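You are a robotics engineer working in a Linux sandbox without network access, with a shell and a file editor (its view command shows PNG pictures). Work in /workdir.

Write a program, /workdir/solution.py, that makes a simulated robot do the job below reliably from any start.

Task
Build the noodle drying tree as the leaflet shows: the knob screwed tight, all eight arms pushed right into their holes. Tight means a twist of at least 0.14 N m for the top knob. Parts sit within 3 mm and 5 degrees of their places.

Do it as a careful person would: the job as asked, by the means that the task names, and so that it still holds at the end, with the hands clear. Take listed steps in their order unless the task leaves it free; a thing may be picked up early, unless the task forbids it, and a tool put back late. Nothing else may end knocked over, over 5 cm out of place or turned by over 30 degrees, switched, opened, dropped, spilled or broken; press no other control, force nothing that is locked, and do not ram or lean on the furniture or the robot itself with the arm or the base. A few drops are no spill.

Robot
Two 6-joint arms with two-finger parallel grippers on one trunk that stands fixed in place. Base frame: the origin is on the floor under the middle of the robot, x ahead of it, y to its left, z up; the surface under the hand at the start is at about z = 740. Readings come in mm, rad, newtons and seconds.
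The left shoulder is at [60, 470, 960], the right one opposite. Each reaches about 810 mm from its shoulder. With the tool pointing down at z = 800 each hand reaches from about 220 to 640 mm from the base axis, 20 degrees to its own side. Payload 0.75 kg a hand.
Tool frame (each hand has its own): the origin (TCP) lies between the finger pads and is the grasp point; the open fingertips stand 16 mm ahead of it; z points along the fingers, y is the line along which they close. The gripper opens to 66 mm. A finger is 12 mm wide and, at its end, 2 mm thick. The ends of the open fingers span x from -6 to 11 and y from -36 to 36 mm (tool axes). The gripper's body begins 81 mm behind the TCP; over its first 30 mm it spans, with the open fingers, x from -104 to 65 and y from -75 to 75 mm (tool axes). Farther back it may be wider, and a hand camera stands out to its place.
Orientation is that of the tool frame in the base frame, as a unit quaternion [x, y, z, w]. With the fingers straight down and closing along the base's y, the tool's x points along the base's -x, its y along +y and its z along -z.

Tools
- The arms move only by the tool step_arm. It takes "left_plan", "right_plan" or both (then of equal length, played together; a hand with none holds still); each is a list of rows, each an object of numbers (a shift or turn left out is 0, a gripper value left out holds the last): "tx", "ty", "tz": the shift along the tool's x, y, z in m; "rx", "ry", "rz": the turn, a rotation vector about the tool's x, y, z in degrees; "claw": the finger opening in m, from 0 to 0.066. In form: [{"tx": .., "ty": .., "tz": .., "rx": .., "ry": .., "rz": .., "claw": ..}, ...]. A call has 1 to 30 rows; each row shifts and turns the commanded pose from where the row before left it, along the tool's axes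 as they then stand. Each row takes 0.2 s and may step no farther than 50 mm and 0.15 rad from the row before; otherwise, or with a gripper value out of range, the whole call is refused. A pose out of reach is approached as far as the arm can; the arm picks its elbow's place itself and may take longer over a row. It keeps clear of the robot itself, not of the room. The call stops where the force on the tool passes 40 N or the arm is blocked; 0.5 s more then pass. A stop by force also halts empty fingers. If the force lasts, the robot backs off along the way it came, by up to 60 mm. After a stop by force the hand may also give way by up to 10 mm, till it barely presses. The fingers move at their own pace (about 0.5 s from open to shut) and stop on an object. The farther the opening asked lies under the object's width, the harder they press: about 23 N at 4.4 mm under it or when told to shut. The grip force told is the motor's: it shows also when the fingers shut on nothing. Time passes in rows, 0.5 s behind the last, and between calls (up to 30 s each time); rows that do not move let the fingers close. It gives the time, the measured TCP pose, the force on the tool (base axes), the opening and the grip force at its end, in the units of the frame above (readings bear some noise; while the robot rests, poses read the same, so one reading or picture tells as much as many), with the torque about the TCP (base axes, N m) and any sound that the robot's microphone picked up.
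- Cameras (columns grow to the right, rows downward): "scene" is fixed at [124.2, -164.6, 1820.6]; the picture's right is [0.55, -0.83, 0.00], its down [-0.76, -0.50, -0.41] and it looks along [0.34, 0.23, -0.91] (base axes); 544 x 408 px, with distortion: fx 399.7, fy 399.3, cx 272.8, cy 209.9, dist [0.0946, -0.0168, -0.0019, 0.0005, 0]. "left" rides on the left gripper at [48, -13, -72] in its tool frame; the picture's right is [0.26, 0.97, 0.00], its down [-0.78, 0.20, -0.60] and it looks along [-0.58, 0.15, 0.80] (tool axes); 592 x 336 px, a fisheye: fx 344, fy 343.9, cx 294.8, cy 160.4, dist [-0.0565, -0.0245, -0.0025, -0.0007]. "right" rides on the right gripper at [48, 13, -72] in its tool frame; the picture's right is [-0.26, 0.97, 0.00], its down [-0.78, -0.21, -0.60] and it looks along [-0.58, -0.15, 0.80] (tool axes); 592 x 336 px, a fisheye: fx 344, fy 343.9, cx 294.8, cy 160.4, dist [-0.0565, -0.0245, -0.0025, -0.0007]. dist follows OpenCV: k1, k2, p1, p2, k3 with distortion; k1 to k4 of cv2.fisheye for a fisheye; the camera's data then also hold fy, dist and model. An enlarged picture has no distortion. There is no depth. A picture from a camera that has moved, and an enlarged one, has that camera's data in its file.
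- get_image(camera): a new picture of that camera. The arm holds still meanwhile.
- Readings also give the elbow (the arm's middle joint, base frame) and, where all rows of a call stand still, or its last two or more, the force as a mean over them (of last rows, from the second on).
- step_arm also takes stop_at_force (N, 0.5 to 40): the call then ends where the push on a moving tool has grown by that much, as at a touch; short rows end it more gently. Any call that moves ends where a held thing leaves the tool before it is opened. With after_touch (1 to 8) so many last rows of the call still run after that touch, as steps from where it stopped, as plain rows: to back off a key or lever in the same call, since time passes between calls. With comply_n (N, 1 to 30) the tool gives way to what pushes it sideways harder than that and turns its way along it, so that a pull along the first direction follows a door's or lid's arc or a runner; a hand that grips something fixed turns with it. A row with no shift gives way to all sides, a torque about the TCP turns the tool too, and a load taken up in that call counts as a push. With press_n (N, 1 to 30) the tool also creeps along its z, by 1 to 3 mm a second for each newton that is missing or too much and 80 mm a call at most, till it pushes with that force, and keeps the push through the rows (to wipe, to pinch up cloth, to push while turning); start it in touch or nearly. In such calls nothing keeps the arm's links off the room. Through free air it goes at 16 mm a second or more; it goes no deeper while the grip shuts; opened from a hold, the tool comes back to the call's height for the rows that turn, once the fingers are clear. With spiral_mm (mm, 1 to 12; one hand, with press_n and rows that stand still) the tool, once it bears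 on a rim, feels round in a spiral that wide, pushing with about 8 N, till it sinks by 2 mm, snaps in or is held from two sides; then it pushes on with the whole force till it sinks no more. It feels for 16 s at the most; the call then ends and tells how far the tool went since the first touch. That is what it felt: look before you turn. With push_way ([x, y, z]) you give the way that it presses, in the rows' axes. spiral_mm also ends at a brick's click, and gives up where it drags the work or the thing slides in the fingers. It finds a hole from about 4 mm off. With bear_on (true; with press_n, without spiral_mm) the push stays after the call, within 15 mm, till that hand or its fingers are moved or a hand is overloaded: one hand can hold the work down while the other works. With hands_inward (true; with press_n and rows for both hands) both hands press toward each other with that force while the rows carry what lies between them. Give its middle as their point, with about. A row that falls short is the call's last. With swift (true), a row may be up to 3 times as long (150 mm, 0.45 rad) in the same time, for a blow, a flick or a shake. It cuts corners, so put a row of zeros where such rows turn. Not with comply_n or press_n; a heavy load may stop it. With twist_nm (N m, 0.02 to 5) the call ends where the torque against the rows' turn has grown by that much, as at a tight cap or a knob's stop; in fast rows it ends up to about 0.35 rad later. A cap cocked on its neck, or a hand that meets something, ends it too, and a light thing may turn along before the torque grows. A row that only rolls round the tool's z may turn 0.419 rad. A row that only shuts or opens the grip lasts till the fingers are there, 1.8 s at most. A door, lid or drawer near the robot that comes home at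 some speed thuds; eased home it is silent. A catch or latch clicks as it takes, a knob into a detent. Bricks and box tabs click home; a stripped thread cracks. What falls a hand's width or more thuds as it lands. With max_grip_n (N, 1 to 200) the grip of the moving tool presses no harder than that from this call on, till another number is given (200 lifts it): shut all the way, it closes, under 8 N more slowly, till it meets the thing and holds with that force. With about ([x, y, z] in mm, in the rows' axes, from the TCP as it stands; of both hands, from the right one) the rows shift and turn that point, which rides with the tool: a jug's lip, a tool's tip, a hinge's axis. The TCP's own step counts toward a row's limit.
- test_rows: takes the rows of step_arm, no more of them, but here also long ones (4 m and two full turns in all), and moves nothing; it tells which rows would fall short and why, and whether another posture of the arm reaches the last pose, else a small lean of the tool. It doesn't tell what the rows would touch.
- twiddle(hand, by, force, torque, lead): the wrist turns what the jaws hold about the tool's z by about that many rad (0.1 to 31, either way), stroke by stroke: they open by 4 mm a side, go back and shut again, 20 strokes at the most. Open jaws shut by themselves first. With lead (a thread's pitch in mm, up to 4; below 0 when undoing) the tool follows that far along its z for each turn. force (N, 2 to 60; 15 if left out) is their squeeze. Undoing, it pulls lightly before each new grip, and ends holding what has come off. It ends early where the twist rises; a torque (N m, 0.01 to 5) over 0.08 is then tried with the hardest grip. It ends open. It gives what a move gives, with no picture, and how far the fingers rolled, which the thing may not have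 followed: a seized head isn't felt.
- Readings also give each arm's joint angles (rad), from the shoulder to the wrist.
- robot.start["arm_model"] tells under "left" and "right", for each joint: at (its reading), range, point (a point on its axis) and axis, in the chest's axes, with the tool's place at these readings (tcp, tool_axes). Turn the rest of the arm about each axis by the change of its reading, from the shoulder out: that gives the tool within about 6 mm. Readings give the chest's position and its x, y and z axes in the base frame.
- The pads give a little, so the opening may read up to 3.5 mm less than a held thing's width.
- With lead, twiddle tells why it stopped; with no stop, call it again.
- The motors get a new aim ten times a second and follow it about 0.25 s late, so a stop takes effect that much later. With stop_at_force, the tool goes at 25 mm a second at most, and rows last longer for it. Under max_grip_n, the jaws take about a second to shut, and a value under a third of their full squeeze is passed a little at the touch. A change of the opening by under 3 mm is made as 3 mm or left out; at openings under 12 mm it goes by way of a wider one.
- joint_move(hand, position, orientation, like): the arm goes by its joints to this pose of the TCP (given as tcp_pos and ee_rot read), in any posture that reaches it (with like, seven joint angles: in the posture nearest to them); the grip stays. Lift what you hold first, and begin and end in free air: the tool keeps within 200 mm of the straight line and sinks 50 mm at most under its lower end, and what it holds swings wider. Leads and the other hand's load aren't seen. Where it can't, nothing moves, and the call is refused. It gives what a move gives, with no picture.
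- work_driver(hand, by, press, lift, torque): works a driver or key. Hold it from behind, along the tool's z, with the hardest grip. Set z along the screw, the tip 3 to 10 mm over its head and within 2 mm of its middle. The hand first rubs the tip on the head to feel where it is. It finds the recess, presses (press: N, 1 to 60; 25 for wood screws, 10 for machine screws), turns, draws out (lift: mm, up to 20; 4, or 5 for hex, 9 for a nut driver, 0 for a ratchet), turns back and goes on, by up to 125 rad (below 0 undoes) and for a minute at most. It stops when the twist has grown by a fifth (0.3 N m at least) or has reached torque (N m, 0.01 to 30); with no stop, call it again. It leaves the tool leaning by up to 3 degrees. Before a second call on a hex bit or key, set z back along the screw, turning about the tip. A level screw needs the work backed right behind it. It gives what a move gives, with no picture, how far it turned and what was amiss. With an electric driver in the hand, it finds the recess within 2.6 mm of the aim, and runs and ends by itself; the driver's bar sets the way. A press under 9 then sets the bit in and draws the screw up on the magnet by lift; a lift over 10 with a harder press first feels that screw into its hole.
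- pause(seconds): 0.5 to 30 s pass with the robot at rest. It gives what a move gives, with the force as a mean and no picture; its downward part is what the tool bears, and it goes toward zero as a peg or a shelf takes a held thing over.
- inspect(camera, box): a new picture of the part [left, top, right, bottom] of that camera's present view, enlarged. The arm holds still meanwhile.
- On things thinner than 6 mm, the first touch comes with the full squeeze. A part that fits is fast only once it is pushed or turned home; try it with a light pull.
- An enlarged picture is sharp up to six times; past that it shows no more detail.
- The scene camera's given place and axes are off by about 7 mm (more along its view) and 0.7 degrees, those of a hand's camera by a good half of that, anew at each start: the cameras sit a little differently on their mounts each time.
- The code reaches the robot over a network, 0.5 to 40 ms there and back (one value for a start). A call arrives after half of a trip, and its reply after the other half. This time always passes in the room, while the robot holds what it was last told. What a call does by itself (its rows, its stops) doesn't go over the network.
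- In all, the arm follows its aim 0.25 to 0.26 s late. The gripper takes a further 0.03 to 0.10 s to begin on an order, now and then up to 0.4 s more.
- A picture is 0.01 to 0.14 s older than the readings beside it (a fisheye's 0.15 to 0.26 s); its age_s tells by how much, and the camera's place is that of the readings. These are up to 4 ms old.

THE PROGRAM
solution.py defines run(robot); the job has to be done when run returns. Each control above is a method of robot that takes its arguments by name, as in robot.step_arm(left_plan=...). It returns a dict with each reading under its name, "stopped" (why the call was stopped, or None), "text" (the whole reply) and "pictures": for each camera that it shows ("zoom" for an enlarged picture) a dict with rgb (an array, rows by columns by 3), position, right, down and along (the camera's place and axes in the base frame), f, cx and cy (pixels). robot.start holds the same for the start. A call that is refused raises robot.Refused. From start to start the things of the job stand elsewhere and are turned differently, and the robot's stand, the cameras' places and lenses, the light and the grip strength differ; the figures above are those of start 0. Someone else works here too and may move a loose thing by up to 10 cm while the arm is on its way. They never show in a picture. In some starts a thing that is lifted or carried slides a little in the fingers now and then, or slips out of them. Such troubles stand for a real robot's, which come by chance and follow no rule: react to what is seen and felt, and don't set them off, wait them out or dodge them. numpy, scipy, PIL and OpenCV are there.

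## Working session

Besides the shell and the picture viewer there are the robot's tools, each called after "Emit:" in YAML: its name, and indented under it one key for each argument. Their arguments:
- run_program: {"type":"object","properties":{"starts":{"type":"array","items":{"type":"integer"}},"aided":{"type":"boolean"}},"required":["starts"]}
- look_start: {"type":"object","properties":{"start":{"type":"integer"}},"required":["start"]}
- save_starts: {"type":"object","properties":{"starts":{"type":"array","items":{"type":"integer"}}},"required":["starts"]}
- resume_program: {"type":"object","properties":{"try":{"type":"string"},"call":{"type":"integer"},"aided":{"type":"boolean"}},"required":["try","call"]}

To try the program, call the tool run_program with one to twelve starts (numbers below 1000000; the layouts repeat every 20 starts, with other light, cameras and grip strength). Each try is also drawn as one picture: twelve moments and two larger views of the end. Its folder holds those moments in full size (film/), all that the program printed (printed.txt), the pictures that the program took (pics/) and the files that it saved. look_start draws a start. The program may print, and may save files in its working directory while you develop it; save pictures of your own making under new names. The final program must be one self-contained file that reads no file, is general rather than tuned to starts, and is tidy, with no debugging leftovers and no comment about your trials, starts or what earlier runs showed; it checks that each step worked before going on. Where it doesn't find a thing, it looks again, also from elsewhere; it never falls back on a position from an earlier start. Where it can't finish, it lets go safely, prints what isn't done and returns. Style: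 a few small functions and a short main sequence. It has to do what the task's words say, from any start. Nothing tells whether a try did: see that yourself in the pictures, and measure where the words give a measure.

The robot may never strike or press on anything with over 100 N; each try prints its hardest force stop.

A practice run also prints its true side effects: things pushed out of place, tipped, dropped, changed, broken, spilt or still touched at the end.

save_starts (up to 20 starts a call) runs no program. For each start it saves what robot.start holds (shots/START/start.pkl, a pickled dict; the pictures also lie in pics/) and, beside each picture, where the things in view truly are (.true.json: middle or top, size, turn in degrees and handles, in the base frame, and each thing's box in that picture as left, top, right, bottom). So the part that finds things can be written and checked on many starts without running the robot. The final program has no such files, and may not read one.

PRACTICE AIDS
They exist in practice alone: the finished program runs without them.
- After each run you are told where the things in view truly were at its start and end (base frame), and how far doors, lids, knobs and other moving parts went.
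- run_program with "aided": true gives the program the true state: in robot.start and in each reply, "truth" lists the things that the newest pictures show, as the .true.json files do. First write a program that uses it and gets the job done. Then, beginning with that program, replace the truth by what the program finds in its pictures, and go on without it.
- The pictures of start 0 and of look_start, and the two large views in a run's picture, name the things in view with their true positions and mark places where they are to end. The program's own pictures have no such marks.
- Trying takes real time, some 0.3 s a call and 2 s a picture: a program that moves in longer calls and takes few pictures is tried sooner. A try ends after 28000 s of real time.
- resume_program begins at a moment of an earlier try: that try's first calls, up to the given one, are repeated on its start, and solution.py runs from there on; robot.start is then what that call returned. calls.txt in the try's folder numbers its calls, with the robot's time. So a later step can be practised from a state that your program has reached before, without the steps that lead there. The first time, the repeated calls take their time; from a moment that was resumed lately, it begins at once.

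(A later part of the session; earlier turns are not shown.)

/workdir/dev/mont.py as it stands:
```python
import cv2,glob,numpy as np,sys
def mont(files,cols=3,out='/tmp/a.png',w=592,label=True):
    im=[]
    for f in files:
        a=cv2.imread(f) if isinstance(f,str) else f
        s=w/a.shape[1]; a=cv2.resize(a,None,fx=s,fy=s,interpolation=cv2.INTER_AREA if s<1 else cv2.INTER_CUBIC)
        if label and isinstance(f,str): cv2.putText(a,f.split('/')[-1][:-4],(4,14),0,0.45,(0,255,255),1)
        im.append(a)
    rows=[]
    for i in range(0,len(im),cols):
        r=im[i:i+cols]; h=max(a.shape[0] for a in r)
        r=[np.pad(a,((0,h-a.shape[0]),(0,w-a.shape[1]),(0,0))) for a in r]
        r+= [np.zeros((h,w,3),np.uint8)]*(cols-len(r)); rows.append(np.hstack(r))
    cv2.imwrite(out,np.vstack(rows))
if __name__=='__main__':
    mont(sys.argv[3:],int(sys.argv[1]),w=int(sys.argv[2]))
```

```bash
cd /workdir && cut -c1-330 runs/042_start7/printed.txt | head -150
```

```text
[77 t128 c7] sweep [535.35 278.86 744.  ]
survey [('parts board', [490.0, 279.0, 744.0]), ('dowel board', [498.0, -295.0, 744.0]), ('base', [580.0, -9.0, 755.0]), ('post', [491.0, 394.0, 765.0]), ('red hub', [389.0, 128.0, 759.0]), ('dark hub', [436.0, 263.0, 760.0]), ('long sleeve', [372.0, 352.0, 798.0]), ('washer', [518.0, 328.0, 753.0]), ('short sleeve', [659.0, 265
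CHECKPOINT 1 at call 104 t=175 cpu=32
       fit locate post 0.59 d [ 0.63  0.18 -0.21] [ 0.2  -0.02  0.  ]
[108 t204 c32] locate post [492.03 394.07 765.11] z[1.   0.01 0.  ] yaw 90.4  | TRUE post [487.0, 390.0, 765.0] y-90.0 t90 [758.0, 772.0]
[108 t204 c32] take post left lean 76 h -40 open 30 at [492.03 394.07 765.11]
       fit take post 0.79 d [-0.03 -0.28  0.09] [0.51 0.09 0.07]
     gap 13.0 miss [-0.09  0.   -0.16] [ 0.1  -0.67  0.1 ]
       fit sight base 0.78 d [-0.26  0.52 -0.01] [-0.    0.    0.33] | post 0.53 d [ 1.05  0.28 -1.49] [-0.09 -0.24 -1.83]
[145 t267 c34]   height 16.0 off [ 0.36 -0.06] F [-8.   9.2  6.2]  | TRUE post [573.0, -11.0, 878.0] y-124.0 t0 [763.0, 992.0]
       fit is_seated base 0.81 d [0.23 0.44 0.  ] [ 0.    0.   -0.09] | post 0.80 d [0.11 0.61 0.1 ] [-0.   -0.    0.07]
[160 t302 c35] seated post False [-0.   -0.   11.37]  | TRUE post [572.0, -11.0, 863.0] y-126.0 t0 [748.0, 977.0]
[160 t302 c35] take post right lean 76 h -42 open 30 at [579.84  -7.54 873.87]
       fit take post 0.87 d [ 2.78  2.61 -0.07] [-0.11  0.01 -3.02]
     gap 10.9 miss [-0.48  0.   -0.07] [ 0.73  1.04 -0.26]
       fit sight base 0.68 d [-1.43 -1.11  0.55] [ 0.    0.   -0.29] | post 0.35 d [-4.68 -6.03 -0.1 ] [ 0.06 -0.81  3.12]
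       fit is_seated base 0.79 d [-0.19  0.3   0.  ] [ 0.   -0.    0.01] | post 0.81 d [-0.4   0.57 -0.92] [0.   0.   0.43]
[200 t366 c37] seated post False [ 0.   -0.    9.11]  | TRUE post [570.0, -12.0, 863.0] y-127.0 t0 [748.0, 977.0]
[200 t366 c37] take post right lean 76 h -42 open 30 at [578.22  -8.35 871.61]
       fit take post 0.89 d [ 2.51  3.31 -0.15] [-0.18  0.09 -2.5 ]
     gap 10.4 miss [-0.14  0.    0.2 ] [ 0.49  0.53 -0.35]
       fit sight base 0.71 d [-1.51 -0.68  0.79] [ 0.    0.   -0.12] | post 0.44 d [-4.4  -5.51 -0.06] [ 0.07 -0.85  2.82]
       fit is_seated base 0.79 d [0.19 0.38 0.  ] [ 0.  -0.   0.1] | post 0.82 d [ 0.02  0.6  -0.22] [-0.    0.    0.13]
[238 t426 c38] seated post False [ 0.  -0.   7.5]  | TRUE post [569.0, -12.0, 863.0] y-127.0 t0 [748.0, 977.0]
[238 t426 c38] take post right lean 76 h -42 open 30 at [576.9   -8.64 870.  ]
       fit take post 0.88 d [ 2.63  2.68 -0.06] [-0.05  0.02 -2.85]
     gap 10.4 miss [-0.89  0.    0.63] [-0.03  0.78  0.13]
       fit sight base 0.72 d [-1.18 -0.71  1.01] [-0.    0.   -0.23] | post 0.46 d [-4.08 -5.07 -0.08] [ 0.5  -0.45  3.17]
       fit is_seated base 0.79 d [0.2  0.36 0.  ] [-0.    0.    0.12] | post 0.88 d [ 0.    0.6  -4.24] [ 0.   -0.    0.21]
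[278 t491 c40] seated post True [-0.  0.  0.]  | TRUE post [568.0, -13.0, 863.0] y-127.0 t0 [748.0, 977.0]
CHECKPOINT 2 at call 278 t=491 cpu=40
       fit locate_base base 0.78 d [-0.18 -0.43  0.19] [-0.09 -0.13 -0.1 ]
[282 t496 c40] base [575.74  -9.43 756.19] z[-0.  0.  1.] yaw 53.5  | TRUE base [568.0, -13.0, 756.0] y143.0 t0 [740.0, 772.0]
     spot [-220  -50    0] []
[282 t496 c40] take post right lean 68 h -42 open 30 at [575.74  -9.43 862.69]
       fit take post 0.72 d [-0.43 -0.45  0.28] [ 0.17 -0.26 -3.17]
     gap 12.8 miss [-1.58 -0.    0.26] [ 0.63  1.34 -0.4 ]
       fit locate_base base 0.83 d [4.43 4.88 0.21] [-0.18  0.14 -2.88]
[307 t542 c41] base [363.62 -57.53 756.4 ] z[0. 0. 1.] yaw 50.6  | TRUE base [357.0, -60.0, 756.0] y140.0 t0 [740.0, 772.0]
     spot [0 0 0] []
CHECKPOINT 3 at call 307 t=542 cpu=42
[321 t569 c43] locate long sleeve [373.22 351.79 798.05] z[-0. -0.  1.] yaw 0.0  | TRUE long sleeve [367.0, 349.0, 798.0] y87.0 t0 [748.0, 848.0]
[321 t569 c43] take long sleeve left lean 55 h 24 open 48 at [373.22 351.79 798.05]
       fit take long sleeve 0.68 d [-0.98  0.05  0.44] [ 0.08  0.17 -0.  ]
     gap 29.8 miss [0.32 0.   0.81] [-0.08  0.17  0.16]
       fit sight base 0.00 d [ 0.24 -0.33 -2.7 ] [-0.   -0.   -0.13] | long sleeve 0.79 d [ 1.34 -0.53 -0.67] [-0.02  0.03 -0.  ]
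[365 t645 c44]   height 180.0 off [-0.05 -0.17] F [ 17.2 -16.1   1.2]  | TRUE long sleeve [357.0, -60.0, 1001.0] y-13.0 t0 [951.0, 1051.0]
       fit is_seated base 0.79 d [0.21 0.02 0.  ] [ 0.   -0.    0.11] | long sleeve 0.65 d [ 0.05  0.05 -1.03] [-0.   -0.    0.71]
[383 t689 c45] seated long sleeve True [0. 0. 0.]  | TRUE post [357.0, -60.0, 862.0] y-130.0 t0 [748.0, 977.0] | TRUE long sleeve [357.0, -61.0, 822.0] y-13.0 t0 [772.0, 872.0]
CHECKPOINT 4 at call 383 t=689 cpu=45
[397 t717 c47] locate dark hub [437.43 262.97 759.26] z[ 0. -0.  1.] yaw 77.7  | TRUE dark hub [431.0, 260.0, 760.0] y168.0 t0 [748.0, 772.0]
[397 t717 c47] take dark hub left lean 42 h 9 open 66 at [437.43 262.97 759.26]
       fit take dark hub 0.46 d [-0.54  0.34  0.22] [0.08 0.02 0.03]
     gap 57.5 miss [-2.37 -0.   -0.13] [ 0.01 -0.18 -0.13]
       fit sight base 0.00 d [-0.99  0.24 -1.93] [ 0.    0.   -0.12] | dark hub 0.51 d [0.51 0.37 1.61] [-0.31 -0.16  0.27]
[439 t789 c48]   height 78.0 off [-0.44 -1.32] F [ 0.6 -3.8  4.2]  | TRUE dark hub [356.0, -61.0, 960.0] y140.0 t0 [948.0, 973.0]
       fit is_seated base 0.85 d [ 0.31 -0.95  0.  ] [-0.   0.   0.3] | dark hub 0.48 d [ 0.4  -1.   -1.65] [ 0.   -0.    0.14]
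[454 t826 c49] seated dark hub True [ 0. -0.  0.]  | TRUE post [357.0, -61.0, 863.0] y-130.0 t0 [748.0, 977.0] | TRUE dark hub [357.0, -62.0, 884.0] y140.0 t0 [872.0, 896.0]
CHECKPOINT 5 at call 454 t=826 cpu=49
[468 t855 c51] locate short sleeve [660.03 264.83 760.21] z[-0.  0.  1.] yaw 0.0  | TRUE short sleeve [654.0, 261.0, 760.0] y123.0 t0 [740.0, 780.0]
[468 t855 c51] take short sleeve left lean 45 h 7 open 48 at [660.03 264.83 760.21]
       fit take short sleeve 0.43 d [ 0.53 -0.91 -0.06] [ 0.04 -0.05 -0.  ]
     gap 29.8 miss [-0.82  0.   -0.56] [-0.28  0.75  0.36]
       fit sight base 0.00 d [-0.58 -0.37 -1.78] [ 0.    0.   -0.12] | short sleeve 0.67 d [-0.6   0.46  0.41] [ 0.82  0.08 -0.01]
[503 t918 c52]   height 52.4 off [-1.04 -0.09] F [ 0.4 -4.   4.6]  | TRUE short sleeve [356.0, -61.0, 967.0] y173.0 t1 [947.0, 987.0]
       fit is_seated base 0.77 d [0.37 0.1  0.  ] [-0.    0.    0.29] | short sleeve 0.56 d [ 0.51 -0.02 -1.13] [-0.   -0.    1.17]
[517 t952 c53] seated short sleeve True [-0. -0.  0.]  | TRUE post [357.0, -61.0, 863.0] y-130.0 t0 [748.0, 977.0] | TRUE short sleeve [357.0, -61.0, 916.0] y173.0 t0 [896.0, 936.0]
CHECKPOINT 6 at call 517 t=952 cpu=53
[531 t981 c55] locate red hub [389.62 128.19 758.34] z[-0.   -0.26  0.97] yaw 72.0  | TRUE red hub [383.0, 126.0, 759.0] y163.0 t15 [738.0, 781.0]
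[531 t981 c55] take red hub left lean 25 h 8 open 66 at [389.62 128.19 758.34]
       fit take red hub 0.46 d [-0.27 -0.1   0.01] [ 0.07 -0.03  0.05]
     gap 58.2 miss [ 0.01  0.   -1.13] [-0.08  0.46  0.14]
       fit sight base 0.00 d [-0.    0.25 -1.89] [-0.    0.   -0.35] | red hub 0.50 d [0.47 0.33 0.74] [-0.26  0.35  0.39]
[570 t1053 c57]   height 16.3 off [-0.73 -1.11] F [ 10.4 -24.4   3.8]  | TRUE red hub [356.0, -62.0, 963.0] y-131.0 t0 [951.0, 975.0]
       fit is_seated base 0.00 d [0.52 0.88 0.  ] [-0.    0.    0.01] | red hub 0.55 d [ 0.48  0.89 -0.49] [0.   0.   0.02]
[583 t1086 c58] seated red hub True [-0. -0. -0.]  | TRUE post [357.0, -61.0, 863.0] y-131.0 t0 [748.0, 977.0] | TRUE red hub [356.0, -62.0, 948.0] y-131.0 t0 [936.0, 960.0]
CHECKPOINT 7 at call 583 t=1086 cpu=58
[597 t1114 c59] locate washer [518.81 327.79 752.  ] z[ 0. -0.  1.] yaw 0.0  | TRUE washer [513.0, 324.0, 752.0] y-22.0 t0 [748.0, 757.0]
[597 t1114 c59] take washer left lean 20 h 16 open 56 at [518.81 327.79 752.  ]
       fit take washer 0.43 d [0.28 0.1  0.03] [-0.01  0.02 -0.  ]
     gap 38.9 miss [-0.2   0.   -0.61] [-0.85  0.68  0.06]
       fit sight base 0.00 d [-1.37 -1.33 -1.39] [ 0.    0.   -0.08] | washer 0.46 d [0.59 0.21 0.63] [ 0.06  0.56 -0.01]
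[633 t1179 c61]   height 8.3 off [0.37 0.05] F [ 11.2 -19.2   3. ]  | TRUE washer [356.0, -62.0, 973.0] y-2.0 t1 [968.0, 978.0]
       fit is_seated base 0.00 d [0.33 0.12 0.  ] [ 0.   -0.    0.05] | washer 0.71 d [ 0.37  0.13 -0.62] [-0.   -0.    0.26]
[646 t1210 c62] seated washer True [ 0. -0. -0.]  | TRUE post [357.0, -61.0, 863.0] y-131.0 t0 [748.0, 977.0] | TRUE washer [357.0, -61.0, 965.0] y-2.0 t0 [960.0, 969.0]
CHECKPOINT 8 at call 646 t=1210 cpu=62
[660 t1240 c65] locate knob [511.77 179.72 762.47] z[0. 0. 1.] yaw 0.1  | TRUE knob [505.0, 176.0, 762.0] y38.0 t0 [748.0, 777.0]
[660 t1240 c65] take knob left lean 35 h 9 open 46 at [511.77 179.72 762.47]
       fit take knob 0.45 d [-0.83 -0.09  0.21] [ 0.03 -0.01 -0.  ]
     gap 28.3 miss [ 0.55  0.   -1.22] [0.55 0.16 0.05]
       fit sight base 0.00 d [-0.27 -0.17 -1.57] [-0.    0.   -0.01] | knob 0.38 d [0.38 0.52 0.37] [ 0. -0.  0.]
       fit is_seated base 0.00 d [0.36 0.31 0.  ] [-0.    0.    0.01] | knob 0.48 d [0.45 0.22 0.44] [-0.    0.    0.07]
[707 t1331 c68] seated knob False [0.   0.   7.48]  | TRUE post [357.0, -61.0, 863.0] y-129.0 t0 [748.0, 977.0] | TRUE knob [357.0, -62.0, 990.0] y-58.0 t0 [976.0, 1005.0]
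[707 t1331 c68] take knob right lean 0 h 10 open 46 at [362.75 -58.78 991.48]
       fit take knob 0.47 d [ 0.15 -0.86 -0.32] [ 0.01 -0.01  0.  ]
     gap 27.6 miss [ 0.33  0.   -0.13] [ 0.11  0.1  -0.05]
       fit sight base 0.58 d [ 0.55 -0.68 -0.54] [-0.   -0.   -0.54] | knob 0.36 d [ 0.04 -0.24 -0.73] [ 0. -0.  0.]
       fit regrip knob 0.64 d [-0.21  0.07  0.11] [-0.03 -0.03 -0.01]
       fit regrip knob 0.65 d [-0.41  0.74 -0.42] [-0.04 -0.09 -0.  ]
       fit regrip knob 0.64 d [-1.14  0.57  0.24] [ 0.03  0.05 -0.01]
       fit regrip knob 0.65 d [0.51 1.47 0.06] [ 0.02 -0.02  0.03]
       fit regrip knob 0.64 d [-0.22  0.91  0.07] [0.07 0.02 0.03]
       fit regrip knob 0.61 d [ 0.22  1.14 -0.4 ] [ 0.02 -0.05  0.05]
       fit regrip knob 0.61 d [-0.06  0.73 -0.25] [-0.01  0.08 -0.06]
     screwed [0.04 0.2  0.02] [363.62 -57.94 993.42]
       fit is_seated base 0.00 d [-0.    0.68  0.  ] [ 0.   -0.    0.03] | knob 0.50 d [-0.03  0.71 -0.16] [-0.    0.    0.15]
[821 t1530 c71] seated knob True [0. 0. 0.]  | TRUE post [357.0, -60.0, 862.0] y-131.0 t0 [748.0, 977.0] | TRUE knob [357.0, -60.0, 984.0] y-54.0 t0 [970.0, 999.0]
CHECKPOINT 9 at call 821 t=1530 cpu=71
       fit locate dowel 0.92 d [-1.64 -2.23 -0.08] [-0.    0.04  1.11]
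[825 t1536 c71] locate dowel [ 493.94 -174.94  762.31] z[ 1.    0.04 -0.  ] yaw 92.2  | TRUE dowel [485.0, -178.0, 762.0] y2.0 t0 [758.0, 767.0]
[825 t1536 c72] take dowel right lean 75 h 17 open 25 at [ 493.94 -174.94  762.31]
       fit take dowel 0.90 d [ 0.24 -1.23  0.12] [-0.    0.01 -0.04]
     gap 7.8 miss [ 0.65  0.   -0.99] [-0.42  0.11 -0.09]
       fit sight base 0.76 d [-0.12  0.62 -0.2 ] [ 0.   -0.    0.55] | dowel 0.84 d [ 0.9  -0.65  0.19] [-0.02 -0.02  0.35]
       fit height_seen base 0.54 d [ 1.16  1.39 -0.07] [ 0. -0.  0.] | dowel 0.87 d [0.05 0.06 0.23] [-0.02 -0.02 -0.02]
[863 t1600 c74]   height 9.1 off [-0.83 -0.35] F [18.3 13.6 -0.9]  | TRUE dowel [426.0, -120.0, 885.0] y139.0 t1 [880.0, 889.0]
       fit height_seen base 0.49 d [1.96 2.89 0.22] [ 0. -0.  0.] | dowel 0.84 d [ 0.01  0.02 -0.05] [ 0.01  0.02 -0.01]
[866 t1604 c74]   height -1.5 off [-1.03 -3.77] F [15.3 11.3 -0.1]  | TRUE dowel [419.0, -112.0, 885.0] y138.0 t1 [880.0, 889.0]
       fit is_seated base 0.58 d [-0.95 -1.33  0.  ] [-0.  -0.  -0.1] | dowel 0.83 d [-2.01 -2.55 -0.  ] [ 0.   -0.   -1.81]
[876 t1627 c75] seated dowel True [-0.  0. -0.]  | TRUE post [357.0, -60.0, 863.0] y-130.0 t0 [748.0, 977.0] | TRUE dowel [420.0, -114.0, 881.0] y138.0 t3 [873.0, 889.0]
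CHECKPOINT 10 at call 876 t=1627 cpu=75
       fit locate dowel 0.91 d [-1.   -2.52 -0.06] [-0.    0.03  1.11]
[880 t1632 c75] locate dowel [ 495.28 -210.38  762.47] z[ 1.    0.04 -0.  ] yaw 92.2  | TRUE dowel [486.0, -213.0, 762.0] y2.0 t0 [758.0, 767.0]
[880 t1632 c75] take dowel right lean 70 h 55 open 25 at [ 495.28 -210.38  762.47]
       fit take dowel 0.79 d [-1.46 -0.64  0.07] [-0.    0.04 -0.03]
     gap 7.8 miss [1.59 0.   3.64] [0.42 0.56 0.08]
[899 t1665 c76] take dowel left lean 60 h 35 open 25 at [ 475.18   -0.78 1027.56]
       fit take dowel 0.15 d [1.12 1.27 0.  ] [-0.06  0.   -3.38]
Trying again: the dowel is no longer where it was.
     at counted>mount>seat_part>hand_over>take
       fit locate_base base 0.60 d [-0.25 -2.44 -0.44] [-0.29 -0.34  0.18]
[912 t1691 c77] base [365.1  -57.65 755.56] z[-0.  0.  1.] yaw 50.7  | TRUE base [357.0, -60.0, 756.0] y140.0 t0 [740.0, 772.0]
Trying again: the dowel cannot change hands.
     at counted>mount>seat_part>hand_over
       fit locate_base base 0.63 d [ 0.1  -0.22 -0.27] [-0.36 -0.35 -0.09]
[916 t1694 c77] base [365.2  -57.87 755.3 ] z[-0.  0.  1.] yaw 50.6  | TRUE base [357.0, -60.0, 756.0] y140.0 t0 [740.0, 772.0]
Trying again: the dowel cannot change hands.
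     at counted>mount>seat_part>hand_over
       fit locate_base base 0.67 d [-0.02 -0.15 -0.17] [-0.44 -0.31  0.04]
[920 t1698 c77] base [365.18 -58.03 755.13] z[-0.  0.  1.] yaw 50.6  | TRUE base [357.0, -60.0, 756.0] y140.0 t0 [740.0, 772.0]
Trying again: the dowel cannot change hands.
     at counted>mount>seat_part>hand_over
       fit locate_base base 0.70 d [ 0.45  0.05 -0.04] [-0.49 -0.35 -0.03]
[924 t1701 c77] base [365.63 -57.97 755.08] z[-0.  0.  1.] yaw 50.6  | TRUE base [357.0, -60.0, 756.0] y140.0 t0 [740.0, 772.0]
Trying again: the dowel cannot change hands.
     at counted>mount>seat_part>hand_over
       fit locate_base base 0.68 d [-0.32 -0.3  -0.12] [-0.46 -0.31  0.02]
[928 t1705 c77] base [365.3  -58.27 754.96] z[-0.  0.  1.] yaw 50.6  | TRUE base [357.0, -60.0, 756.0] y140.0 t0 [740.0, 772.0]
Trying again: the dowel cannot change hands.
     at counted>mount>seat_part>hand_over
```

View /workdir/runs/042_start7/film.png

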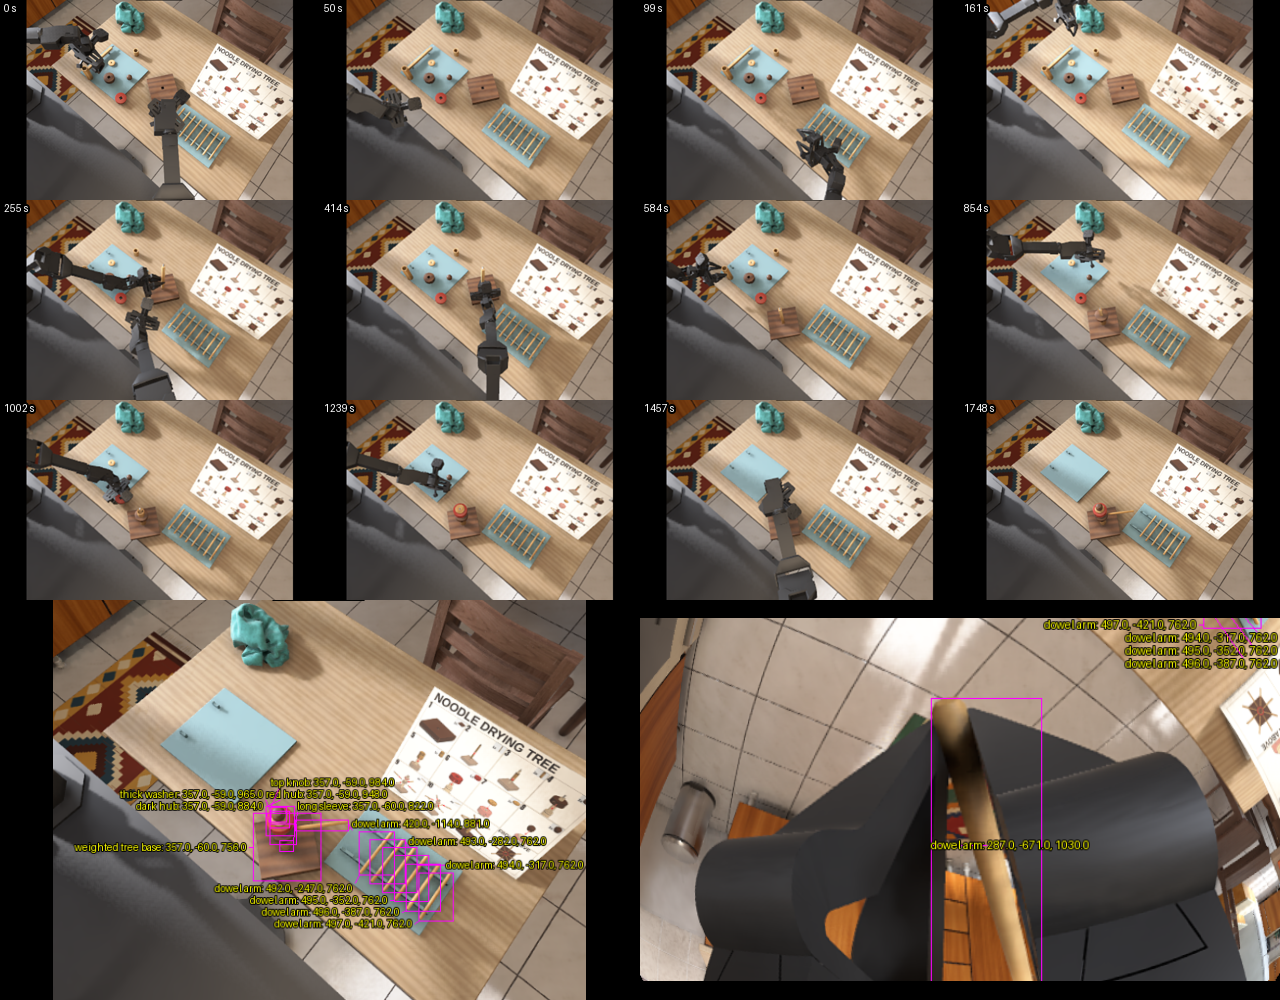

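```bash
cd /workdir && R=runs/042_start7; awk '$1>=876 && $1<=912' $R/moves.txt | cut -c1-200; ls $R/dbg | tail -42 | head -20; awk '$1>=140 && $1<=160' $R/moves.txt | cut -c1-200
```

```text
878 r locate>watch>travel len 189.1 miss [1.2 0.1 0.7] 0.4 dq [ 0.    0.02 -0.2   0.14 -0.04  0.22] F [13.5  7.8 -0.3] gap 20.8
881 r set_gap 25 -> 24.8 moved [ 0.  -0.3 -0.4] F [14.9  7.8 -0.6]
883 r pick>take>travel len 93.0 miss [2.2 0.3 2.5] 0.1 dq [ 0.22 -0.08 -0.53 -0.56  0.45  0.9 ] F [2.4 2.4 5.3] gap 24.8
886 r pick>take>glide len 30.0 miss [-0.4 -0.3  1.2] 0.2 dq [-0.01 -0.24  0.11 -0.11  0.1   0.27] F [-8.2 -6.2  3.8] gap 24.8
887 r pick>take>glide len 24.3 miss [0.4 0.8 3.8] 0.4 dq [-0.18 -0.47 -0.03  0.34  0.4  -0.48] F [-12.1  -8.3  10.6] gap 25.0
888 r pick>take>settle len 6.7 miss [1.6 1.8 6.5] 0.9 dq [-0.19 -0.8   0.03  0.63  0.15 -0.88] F [-9.3 -3.1 15.2] gap 25.2
889 r pick>take>settle len 6.9 miss [2.7 2.2 6.3] 1.0 dq [ 0.05 -0.74 -0.05 -0.03 -0.23  0.12] F [-8.8 -2.4 16.4] gap 25.1
890 r pick>take>settle len 7.1 miss [2.7 2.1 6.3] 0.8 dq [-0.   -0.69 -0.17  0.07  0.03  0.24] F [-11.1  -8.1  16.5] gap 25.0
891 r pick>take>settle len 7.2 miss [2.8 2.1 6.3] 1.0 dq [-0.07 -0.71 -0.05  0.69 -0.14 -0.61] F [-6.6 -3.9 17.9] gap 24.8
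892 r pick>take>settle len 7.2 miss [3.  2.1 6.3] 0.8 dq [ 0.08 -0.67 -0.24 -0.27  0.03  0.56] F [-10.1  -6.8  20.4] gap 25.0
893 r pick>take>settle len 7.3 miss [3.3 2.1 6.6] 0.9 dq [ 0.05 -0.7  -0.22  0.05 -0.    0.02] F [-10.6  -9.6  21. ] gap 25.0
894 r set_gap 0 -> 7.8 moved [ -3.5  -1.3 -10. ] F [-6.5 -6.1 12.4]
895 r fetch>pick>glide len 50.0 miss [-0.7 -0.   1. ] 0.4 dq [-0.05 -0.31  0.38  0.18 -0.34 -0.53] F [-2.1 -0.7 -7.9] gap 7.8
897 r hand_over>carry>travel len 266.0 miss [ 0.5 -1.4 -2.8] 0.4 dq [ 0.13  0.1   0.26 -0.01 -0.01 -0.2 ] F [-5.6 -6.8 -4.6] gap 7.8
898 r hand_over>carry>glide len 6.1 miss [ 0.1 -0.8 -1.8] 0.5 dq [ 0.08  0.2  -0.13 -0.11  0.39  0.05] F [-5.8 -7.4 -1.6] gap 7.8
900 l set_gap 25 -> 24.8 moved [-0.  0. -0.] F [3.2 1.1 1.1]
903 l hand_over>take>travel len 617.4 miss [0.5 1.  4.1] 0.5 dq [-0.03  0.05 -0.91 -0.25  0.46  0.17] F [ 9.6 -7.3  7.5] gap 24.8
908 r locate_base>park>travel len 619.1 miss [ 1.4 -1.1 -0.2] 0.4 dq [-0.11  0.47 -0.32  0.13 -0.01  0.2 ] F [ 4.7 -1.6  0.4] gap 7.8
910 l locate_base>watch>travel len 223.4 miss [ 0.  -1.6  0.2] 0.2 dq [ 0.12  0.13 -0.26 -0.04 -0.1   0.01] F [  9.2 -13.4   1.4] gap 24.8
0690_0_sight.jpg
0690_1_sight.jpg
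0690_2_sight.jpg
0707_0_is_seated.jpg
0712_0_take.jpg
0730_0_sight.jpg
0730_1_sight.jpg
0730_2_sight.jpg
0739_0_regrip.jpg
0750_0_regrip.jpg
0761_0_regrip.jpg
0770_0_regrip.jpg
0779_0_regrip.jpg
0788_0_regrip.jpg
0797_0_regrip.jpg
0821_0_is_seated.jpg
0825_0_locate.jpg
0830_0_take.jpg
0855_0_sight.jpg
0855_1_sight.jpg
140 l enter>close_in>settle len 2.4 miss [ 0.3 -0.1  1.2] 0.4 dq [-0.05 -0.04  0.03 -0.47 -0.24  0.58] F [ 2.5 -2.9 -1. ] gap 13.0
141 l enter>close_in>settle len 0.9 miss [-0.7 -0.3 -0.9] 0.4 dq [ 0.17  0.03 -0.01  0.92  0.05 -0.55] F [ 0.5  2.4 -0.8] gap 13.0
142 l seat_part>enter>glide len 1.3 miss [-0.  -0.2 -3.3] 0.5 dq [-0.06  0.31 -0.2  -0.34  0.35  0.63] F [-11.3  10.6   5. ] gap 13.0
143 l enter>close_in>settle len 0.8 miss [-0.2 -0.6 -0.4] 0.3 dq [-0.06  0.03 -0.06 -0.64  0.24  0.47] F [ 0.3 -1.1 -0.6] gap 13.0
144 l enter>close_in>settle len 6.6 miss [ 0.1 -0.4  1.2] 0.3 dq [-0.06 -0.06  0.01 -0.64 -0.08  0.54] F [-3.   3.4  6.6] gap 13.0
145 l seat_part>enter>glide len 6.9 miss [0.2 0.1 1. ] 0.3 dq [ 0.06 -0.07 -0.03  0.63 -0.07 -0.39] F [-8.   9.2  6.2] gap 13.0
148 r seat_part>park>travel len 608.7 miss [ 1.8 -1.3 -0.7] 0.4 dq [-0.39  0.54 -0.25  0.48 -0.18 -0.76] F [ 5.5 -2.7 -0.9] gap 66.0
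149 l seat_part>lower>glide len 16.2 miss [ 3.  -2.1 13.6] 1.3 dq [-0.02 -0.86 -0.4   0.23 -0.09 -0.5 ] F [-14.4  13.6  14. ] gap 13.0
151 l set_gap 26 -> 25.9 moved [-0.2 -0.3  0.1] F [ 2.6 -2.9  0.6]
152 l seat_part>let_go>glide len 45.0 miss [ 1.  -0.1  2. ] 0.1 dq [-0.08 -0.17 -0.12 -0.06  0.22 -0.09] F [  9.8 -11.3  -8.7] gap 25.9
154 l is_seated>park>travel len 218.0 miss [-0.3 -0.2 -2.7] 0.3 dq [ 0.02  0.2   0.11 -0.49 -0.04  0.44] F [ 8.2 -7.  -4.7] gap 25.9
156 l is_seated>park>travel len 453.4 miss [ 1.7  1.3 -1.2] 0.3 dq [-0.17  0.56 -0.18  0.27 -0.23 -0.43] F [ 4.4  3.4 -1.7] gap 25.9
158 r is_seated>watch>travel len 502.1 miss [-1.3 -3.   2.4] 0.2 dq [ 0.19 -0.72  0.41  0.26  0.28 -0.18] F [-6.9 -6.  -2.7] gap 66.0
```

```bash
cd /workdir && cut -c1-300 runs/042_start4/printed.txt | head -100
```

```text
[78 t132 c7] sweep [482.4  364.96 744.  ]
survey [('parts board', [438.0, 365.0, 744.0]), ('dowel board', [486.0, -235.0, 744.0]), ('base', [480.0, 85.0, 756.0]), ('post', [439.0, 480.0, 767.0]), ('red hub', [350.0, 263.0, 760.0]), ('dark hub', [349.0, 402.0, 760.0]), ('long sleeve', [537.0, 378.0, 799.0]), ('washer', [459.0, 533.0, 746.0])
CHECKPOINT 1 at call 105 t=179 cpu=36
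       fit locate post 0.89 d [ 0.86  0.75 -0.22] [-0.04  0.1   0.24]
[109 t211 c36] locate post [439.96 480.6  766.37] z[ 1.    0.01 -0.  ] yaw 90.3  | TRUE post [438.0, 475.0, 765.0] y-90.0 t90 [758.0, 772.0]
[109 t211 c36] take post left lean 68 h -39 open 30 at [439.96 480.6  766.37]
       fit take post 0.72 d [-0.25 -0.27 -0.49] [ 0.57 -0.11 -0.03]
     gap 12.9 miss [-0.08  0.   -1.09] [-0.07 -0.74 -0.04]
       fit sight base 0.70 d [ 0.02 -0.24 -0.3 ] [-0.  -0.   0.1] | post 0.60 d [-0.21  0.37 -1.31] [ 0.04  0.24 -0.44]
[147 t278 c38]   height 15.1 off [-0.18 -0.43] F [-9.2  6.   5.7]  | TRUE post [475.0, 81.0, 878.0] y-162.0 t0 [763.0, 992.0]
       fit is_seated base 0.67 d [ 0.99 -0.72  0.  ] [ 0.   -0.    0.16] | post 0.81 d [ 1.11 -0.65  0.48] [-0.   -0.    1.45]
[160 t303 c38] seated post True [0. 0. 0.]  | TRUE post [476.0, 81.0, 863.0] y-162.0 t0 [748.0, 977.0]
CHECKPOINT 2 at call 160 t=303 cpu=38
       fit locate_base base 0.70 d [-0.    0.99  0.21] [ 0.4  -0.26  0.04]
[164 t308 c39] base [480.57  84.87 756.21] z[-0. -0.  1.] yaw 18.8  | TRUE base [475.0, 81.0, 756.0] y-72.0 t0 [740.0, 772.0]
     spot [-140  -10    0] []
[164 t308 c39] take post left lean 68 h -42 open 30 at [480.57  84.87 862.71]
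       fit take post 0.85 d [-1.4   0.42 -0.03] [ 0.04 -0.23  0.92]
     gap 12.6 miss [-0.09  0.    0.41] [-0.37  0.95 -0.2 ]
       fit locate_base base 0.64 d [ 2.04 -2.4  -0.76] [-0.22 -0.18  4.14]
[193 t360 c40] base [342.3   72.36 755.45] z[-0.  0.  1.] yaw 22.9  | TRUE base [337.0, 69.0, 756.0] y-67.0 t0 [740.0, 772.0]
     spot [0 0 0] []
CHECKPOINT 3 at call 193 t=360 cpu=40
[205 t380 c41] locate long sleeve [536.73 378.5  799.6 ] z[-0. -0.  1.] yaw 0.0  | TRUE long sleeve [534.0, 373.0, 798.0] y19.0 t0 [748.0, 848.0]
[205 t380 c41] take long sleeve left lean 55 h 24 open 48 at [536.73 378.5  799.6 ]
       fit take long sleeve 0.68 d [-0.53  0.4   0.62] [ 0.12 -0.17  0.  ]
     gap 29.1 miss [-1.15  0.   -0.44] [-0.71 -0.88 -0.26]
       fit sight base 0.00 d [-1.74 -0.15 -0.42] [ 0.    0.   -0.02] | long sleeve 0.76 d [-0.65 -0.65  0.01] [-0.13  0.41  0.  ]
[246 t454 c43]   height 179.8 off [-0.37  0.3 ] F [-5.   4.1  0.9]  | TRUE long sleeve [338.0, 70.0, 1000.0] y-111.0 t0 [950.0, 1050.0]
       fit is_seated base 0.86 d [0.36 0.35 0.  ] [-0.   -0.   -0.09] | long sleeve 0.57 d [ 0.22  0.26 -0.74] [ 0.   -0.    0.14]
[262 t490 c44] seated long sleeve True [0. 0. 0.]  | TRUE post [337.0, 69.0, 862.0] y-158.0 t0 [748.0, 977.0] | TRUE long sleeve [338.0, 68.0, 822.0] y-111.0 t0 [772.0, 872.0]
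CHECKPOINT 4 at call 262 t=490 cpu=44
[275 t510 c46] locate dark hub [350.15 403.1  760.06] z[ 0. -0.  1.] yaw 34.9  | TRUE dark hub [347.0, 398.0, 760.0] y-56.0 t0 [748.0, 772.0]
[275 t510 c46] take dark hub left lean 42 h 9 open 66 at [350.15 403.1  760.06]
       fit take dark hub 0.41 d [ 1.32 -0.75  0.62] [ 0.08 -0.17 -0.29]
     gap 58.0 miss [-3.27  0.   -0.03] [-0.81 -0.13 -0.04]
       fit sight base 0.00 d [-0.79 -0.92 -0.6 ] [-0.  -0.   0.1] | dark hub 0.49 d [-1.52 -1.08  2.72] [-0.57  0.16  0.3 ]
[316 t585 c47]   height 77.9 off [1.67 0.33] F [-4.2  1.9  0.5]  | TRUE dark hub [338.0, 67.0, 960.0] y-157.0 t0 [948.0, 973.0]
       fit is_seated base 0.82 d [ 1.   -0.25  0.  ] [0.   0.   0.08] | dark hub 0.41 d [ 0.88 -0.39 -0.85] [0.   0.   0.28]
[329 t612 c48] seated dark hub True [-0. -0.  0.]  | TRUE post [338.0, 68.0, 863.0] y-157.0 t0 [748.0, 977.0] | TRUE dark hub [338.0, 68.0, 884.0] y-157.0 t0 [872.0, 896.0]
CHECKPOINT 5 at call 329 t=612 cpu=48
[341 t632 c49] locate short sleeve [607.26 218.44 760.98] z[-0.  0.  1.] yaw 0.0  | TRUE short sleeve [603.0, 213.0, 760.0] y-155.0 t0 [740.0, 780.0]
[341 t632 c50] take short sleeve left lean 45 h 7 open 48 at [607.26 218.44 760.98]
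       fit take short sleeve 0.48 d [-0.23 -0.49  0.24] [-0.13 -0.13 -0.  ]
     gap 28.3 miss [-0.65 -0.   -0.31] [ 0.06  0.5  -0.06]
       fit sight base 0.00 d [ 0.01  0.71 -0.58] [ 0.   -0.    0.02] | short sleeve 0.60 d [-4.1  -0.98  0.54] [-0.55  0.19  0.01]
[380 t704 c52]   height 56.4 off [ 1.06 -0.17] F [ 2.7 -9.1  2.8]  | TRUE short sleeve [338.0, 66.0, 971.0] y-38.0 t1 [951.0, 991.0]
       fit is_seated base 0.74 d [ 0.64 -0.82  0.  ] [0.   0.   0.37] | short sleeve 0.53 d [ 0.63 -0.83 -0.75] [0.   0.   0.03]
[392 t731 c53] seated short sleeve True [0. 0. 0.]  | TRUE post [338.0, 68.0, 863.0] y-157.0 t1 [748.0, 977.0] | TRUE short sleeve [338.0, 67.0, 916.0] y-38.0 t0 [896.0, 936.0]
CHECKPOINT 6 at call 392 t=731 cpu=53
[404 t751 c54] locate red hub [350.49 263.36 759.97] z[ 0. -0.  1.] yaw 6.3  | TRUE red hub [347.0, 259.0, 760.0] y-84.0 t0 [748.0, 772.0]
[404 t751 c55] take red hub left lean 25 h 11 open 66 at [350.49 263.36 759.97]
       fit take red hub 0.02 d [ 6.56  4.8  -0.26] [0.  0.  0.2]
Trying again: the red hub is no longer where it was.
     at counted>mount>fetch>pick>take
       fit locate_base base 0.66 d [ 0.28  1.19 -0.05] [ 0.05 -0.28 -0.54]
[414 t772 c55] base [342.05  72.47 755.95] z[-0. -0.  1.] yaw 22.8  | TRUE base [337.0, 69.0, 756.0] y-67.0 t0 [740.0, 772.0]
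       fit locate red hub 0.04 d [ 0.89 -0.77  0.04] [-0.01  0.    0.27]
       fit locate red hub 0.04 d [-0.94 -1.01  0.05] [ 0.02 -0.    0.29]
       fit locate red hub 0.02 d [ 0.27 -0.69  0.27] [-0.    0.01  0.64]
[426 t792 c56] locate red hub None  | TRUE red hub [434.0, 303.0, 760.0] y-82.0 t0 [748.0, 772.0]
[426 t792 c56] sweep [350.49 263.36 740.  ]
[462 t845 c60] locate red hub [437.63 307.63 760.64] z[ 0. -0.  1.] yaw 8.6  | TRUE red hub [434.0, 303.0, 760.0] y-82.0 t0 [748.0, 772.0]
[462 t845 c60] take red hub left lean 25 h 11 open 66 at [437.63 307.63 760.64]
       fit take red hub 0.50 d [-1.16  0.92  0.1 ] [-0.17  0.06  0.23]
     gap 58.8 miss [ 0.31  0.   -0.87] [-0.04  0.87 -0.27]
       fit sight base 0.00 d [ 0.35 -1.62  0.07] [0.  0.  0.1] | red hub 0.57 d [-0.28 -0.22  0.63] [-0.18  0.27  0.06]
[499 t910 c62]   height 15.4 off [-0.21 -0.99] F [-1.4  1.5  3.7]  | TRUE red hub [337.0, 67.0, 962.0] y-157.0 t1 [950.0, 975.0]
       fit is_seated base 0.00 d [ 0.58 -0.62  0.  ] [ 0.    0.   -0.09] | red hub 0.50 d [ 0.56 -0.66 -0.27] [ 0.    0.   -0.36]
[510 t931 c63] seated red hub True [-0.  0.  0.]  | TRUE post [338.0, 68.0, 863.0] y-157.0 t1 [748.0, 977.0] | TRUE red hub [338.0, 67.0, 948.0] y-157.0 t0 [936.0, 960.0]
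CHECKPOINT 7 at call 510 t=931 cpu=63
[523 t954 c64] locate washer [459.55 533.6  745.74] z[ 0. -0.  1.] yaw 0.0  | TRUE washer [457.0, 528.0, 744.0] y23.0 t0 [740.0, 749.0]
[523 t954 c64] take washer left lean 20 h 15 open 56 at [459.55 533.6  745.74]
       fit take washer 0.59 d [-1.36  0.12 -0.24] [-0.07 -0.05 -0.  ]
     gap 37.2 miss [ 0.33  0.   -0.62] [-0.05  0.29 -0.03]
       fit sight base 0.00 d [-0.16 -0.06 -0.54] [ 0.   -0.   -0.02] | washer 0.43 d [-0.86  0.32  0.82] [-0.39  0.78 -0.01]
[557 t1012 c66]   height 8.2 off [ 0.05 -0.39] F [ 1.2 -1.6  4.9]  | TRUE washer [338.0, 67.0, 973.0] y-122.0 t1 [968.0, 978.0]
       fit is_seated base 0.00 d [0.01 0.19 0.  ] [-0.    0.   -0.02] | washer 0.44 d [-0.09  0.06  0.15] [ 0.    0.   -0.11]
[568 t1030 c66] seated washer True [-0. -0.  0.]  | TRUE post [338.0, 68.0, 863.0] y-157.0 t1 [748.0, 977.0] | TRUE washer [338.0, 66.0, 965.0] y-122.0 t0 [960.0, 969.0]
CHECKPOINT 8 at call 568 t=1030 cpu=66
[580 t1050 c69] locate knob [490.17 328.41 763.55] z[ 0. -0.  1.] yaw -0.1  | TRUE knob [487.0, 323.0, 762.0] y-6.0 t0 [748.0, 777.0]
[580 t1050 c69] take knob left lean 0 h 10 open 46 at [490.17 328.41 763.55]
       fit take knob 0.67 d [-0.04 -0.1  -0.12] [-0.01 -0.03  0.01]
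     gap 28.3 miss [ 0.57  0.   -1.25] [-0.07 -0.39  0.3 ]
       fit sight base 0.30 d [-0.06 -0.18 -1.01] [-0.   -0.   -1.25] | knob 0.46 d [ 1.48 -2.28  0.48] [ 0. -0.  0.]
       fit regrip knob 0.64 d [ 3.57 -3.5  -0.04] [0.13 0.08 0.08]
       fit regrip knob 0.59 d [ 0.58 -0.11  0.14] [ 0.09 -0.14  0.11]
       fit regrip knob 0.58 d [0.44 0.6  0.18] [ 0.11 -0.12  0.12]
       fit regrip knob 0.60 d [1.11 0.44 0.19] [ 0.1  -0.1   0.09]
       fit regrip knob 0.55 d [1.65 1.05 0.21] [ 0.12 -0.16  0.1 ]
       fit regrip knob 0.58 d [0.61 0.56 0.3 ] [ 0.13 -0.14  0.12]
       fit regrip knob 0.56 d [0.65 0.55 0.09] [ 0.16 -0.14  0.09]
     screwed [0.18 0.   0.  ] [340.24  72.19 993.88]
       fit is_seated base 0.00 d [-0.75  0.53  0.  ] [ 0.    0.   -0.02] | knob 0.42 d [-0.92  0.42 -0.8 ] [ 0.    0.   -0.08]
[709 t1280 c73] seated knob True [-0.  0.  0.]  | TRUE post [337.0, 69.0, 863.0] y-159.0 t0 [748.0, 977.0] | TRUE knob [336.0, 68.0, 984.0] y-53.0 t0 [970.0, 999.0]
CHECKPOINT 9 at call 709 t=1280 cpu=73
Trying again: no good look at the dowel.
     at counted>mount>find>known>locate
       fit locate_base base 0.69 d [ 1.18  1.51 -0.18] [-0.11 -0.35  1.29]
[713 t1286 c75] base [342.29  72.23 755.82] z[-0.  0.  1.] yaw 22.9  | TRUE base [337.0, 69.0, 756.0] y-67.0 t0 [740.0, 772.0]
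```

```bash
cd /workdir && R=runs/042_start7; ls $R/dbg | grep -E "^08[2-9]|^09[01]"; python3 dev/mont.py 3 500 $R/dbg/0825* $R/dbg/0830* $R/dbg/0880* $R/dbg/0885* $R/dbg/0905* $R/dbg/0876*
```

```text
0821_0_is_seated.jpg
0825_0_locate.jpg
0830_0_take.jpg
0855_0_sight.jpg
0855_1_sight.jpg
0855_2_sight.jpg
0863_0_height_seen.jpg
0866_0_height_seen.jpg
0876_0_is_seated.jpg
0880_0_locate.jpg
0885_0_take.jpg
0905_0_take.jpg
0912_0_locate_base.jpg
0916_0_locate_base.jpg
```

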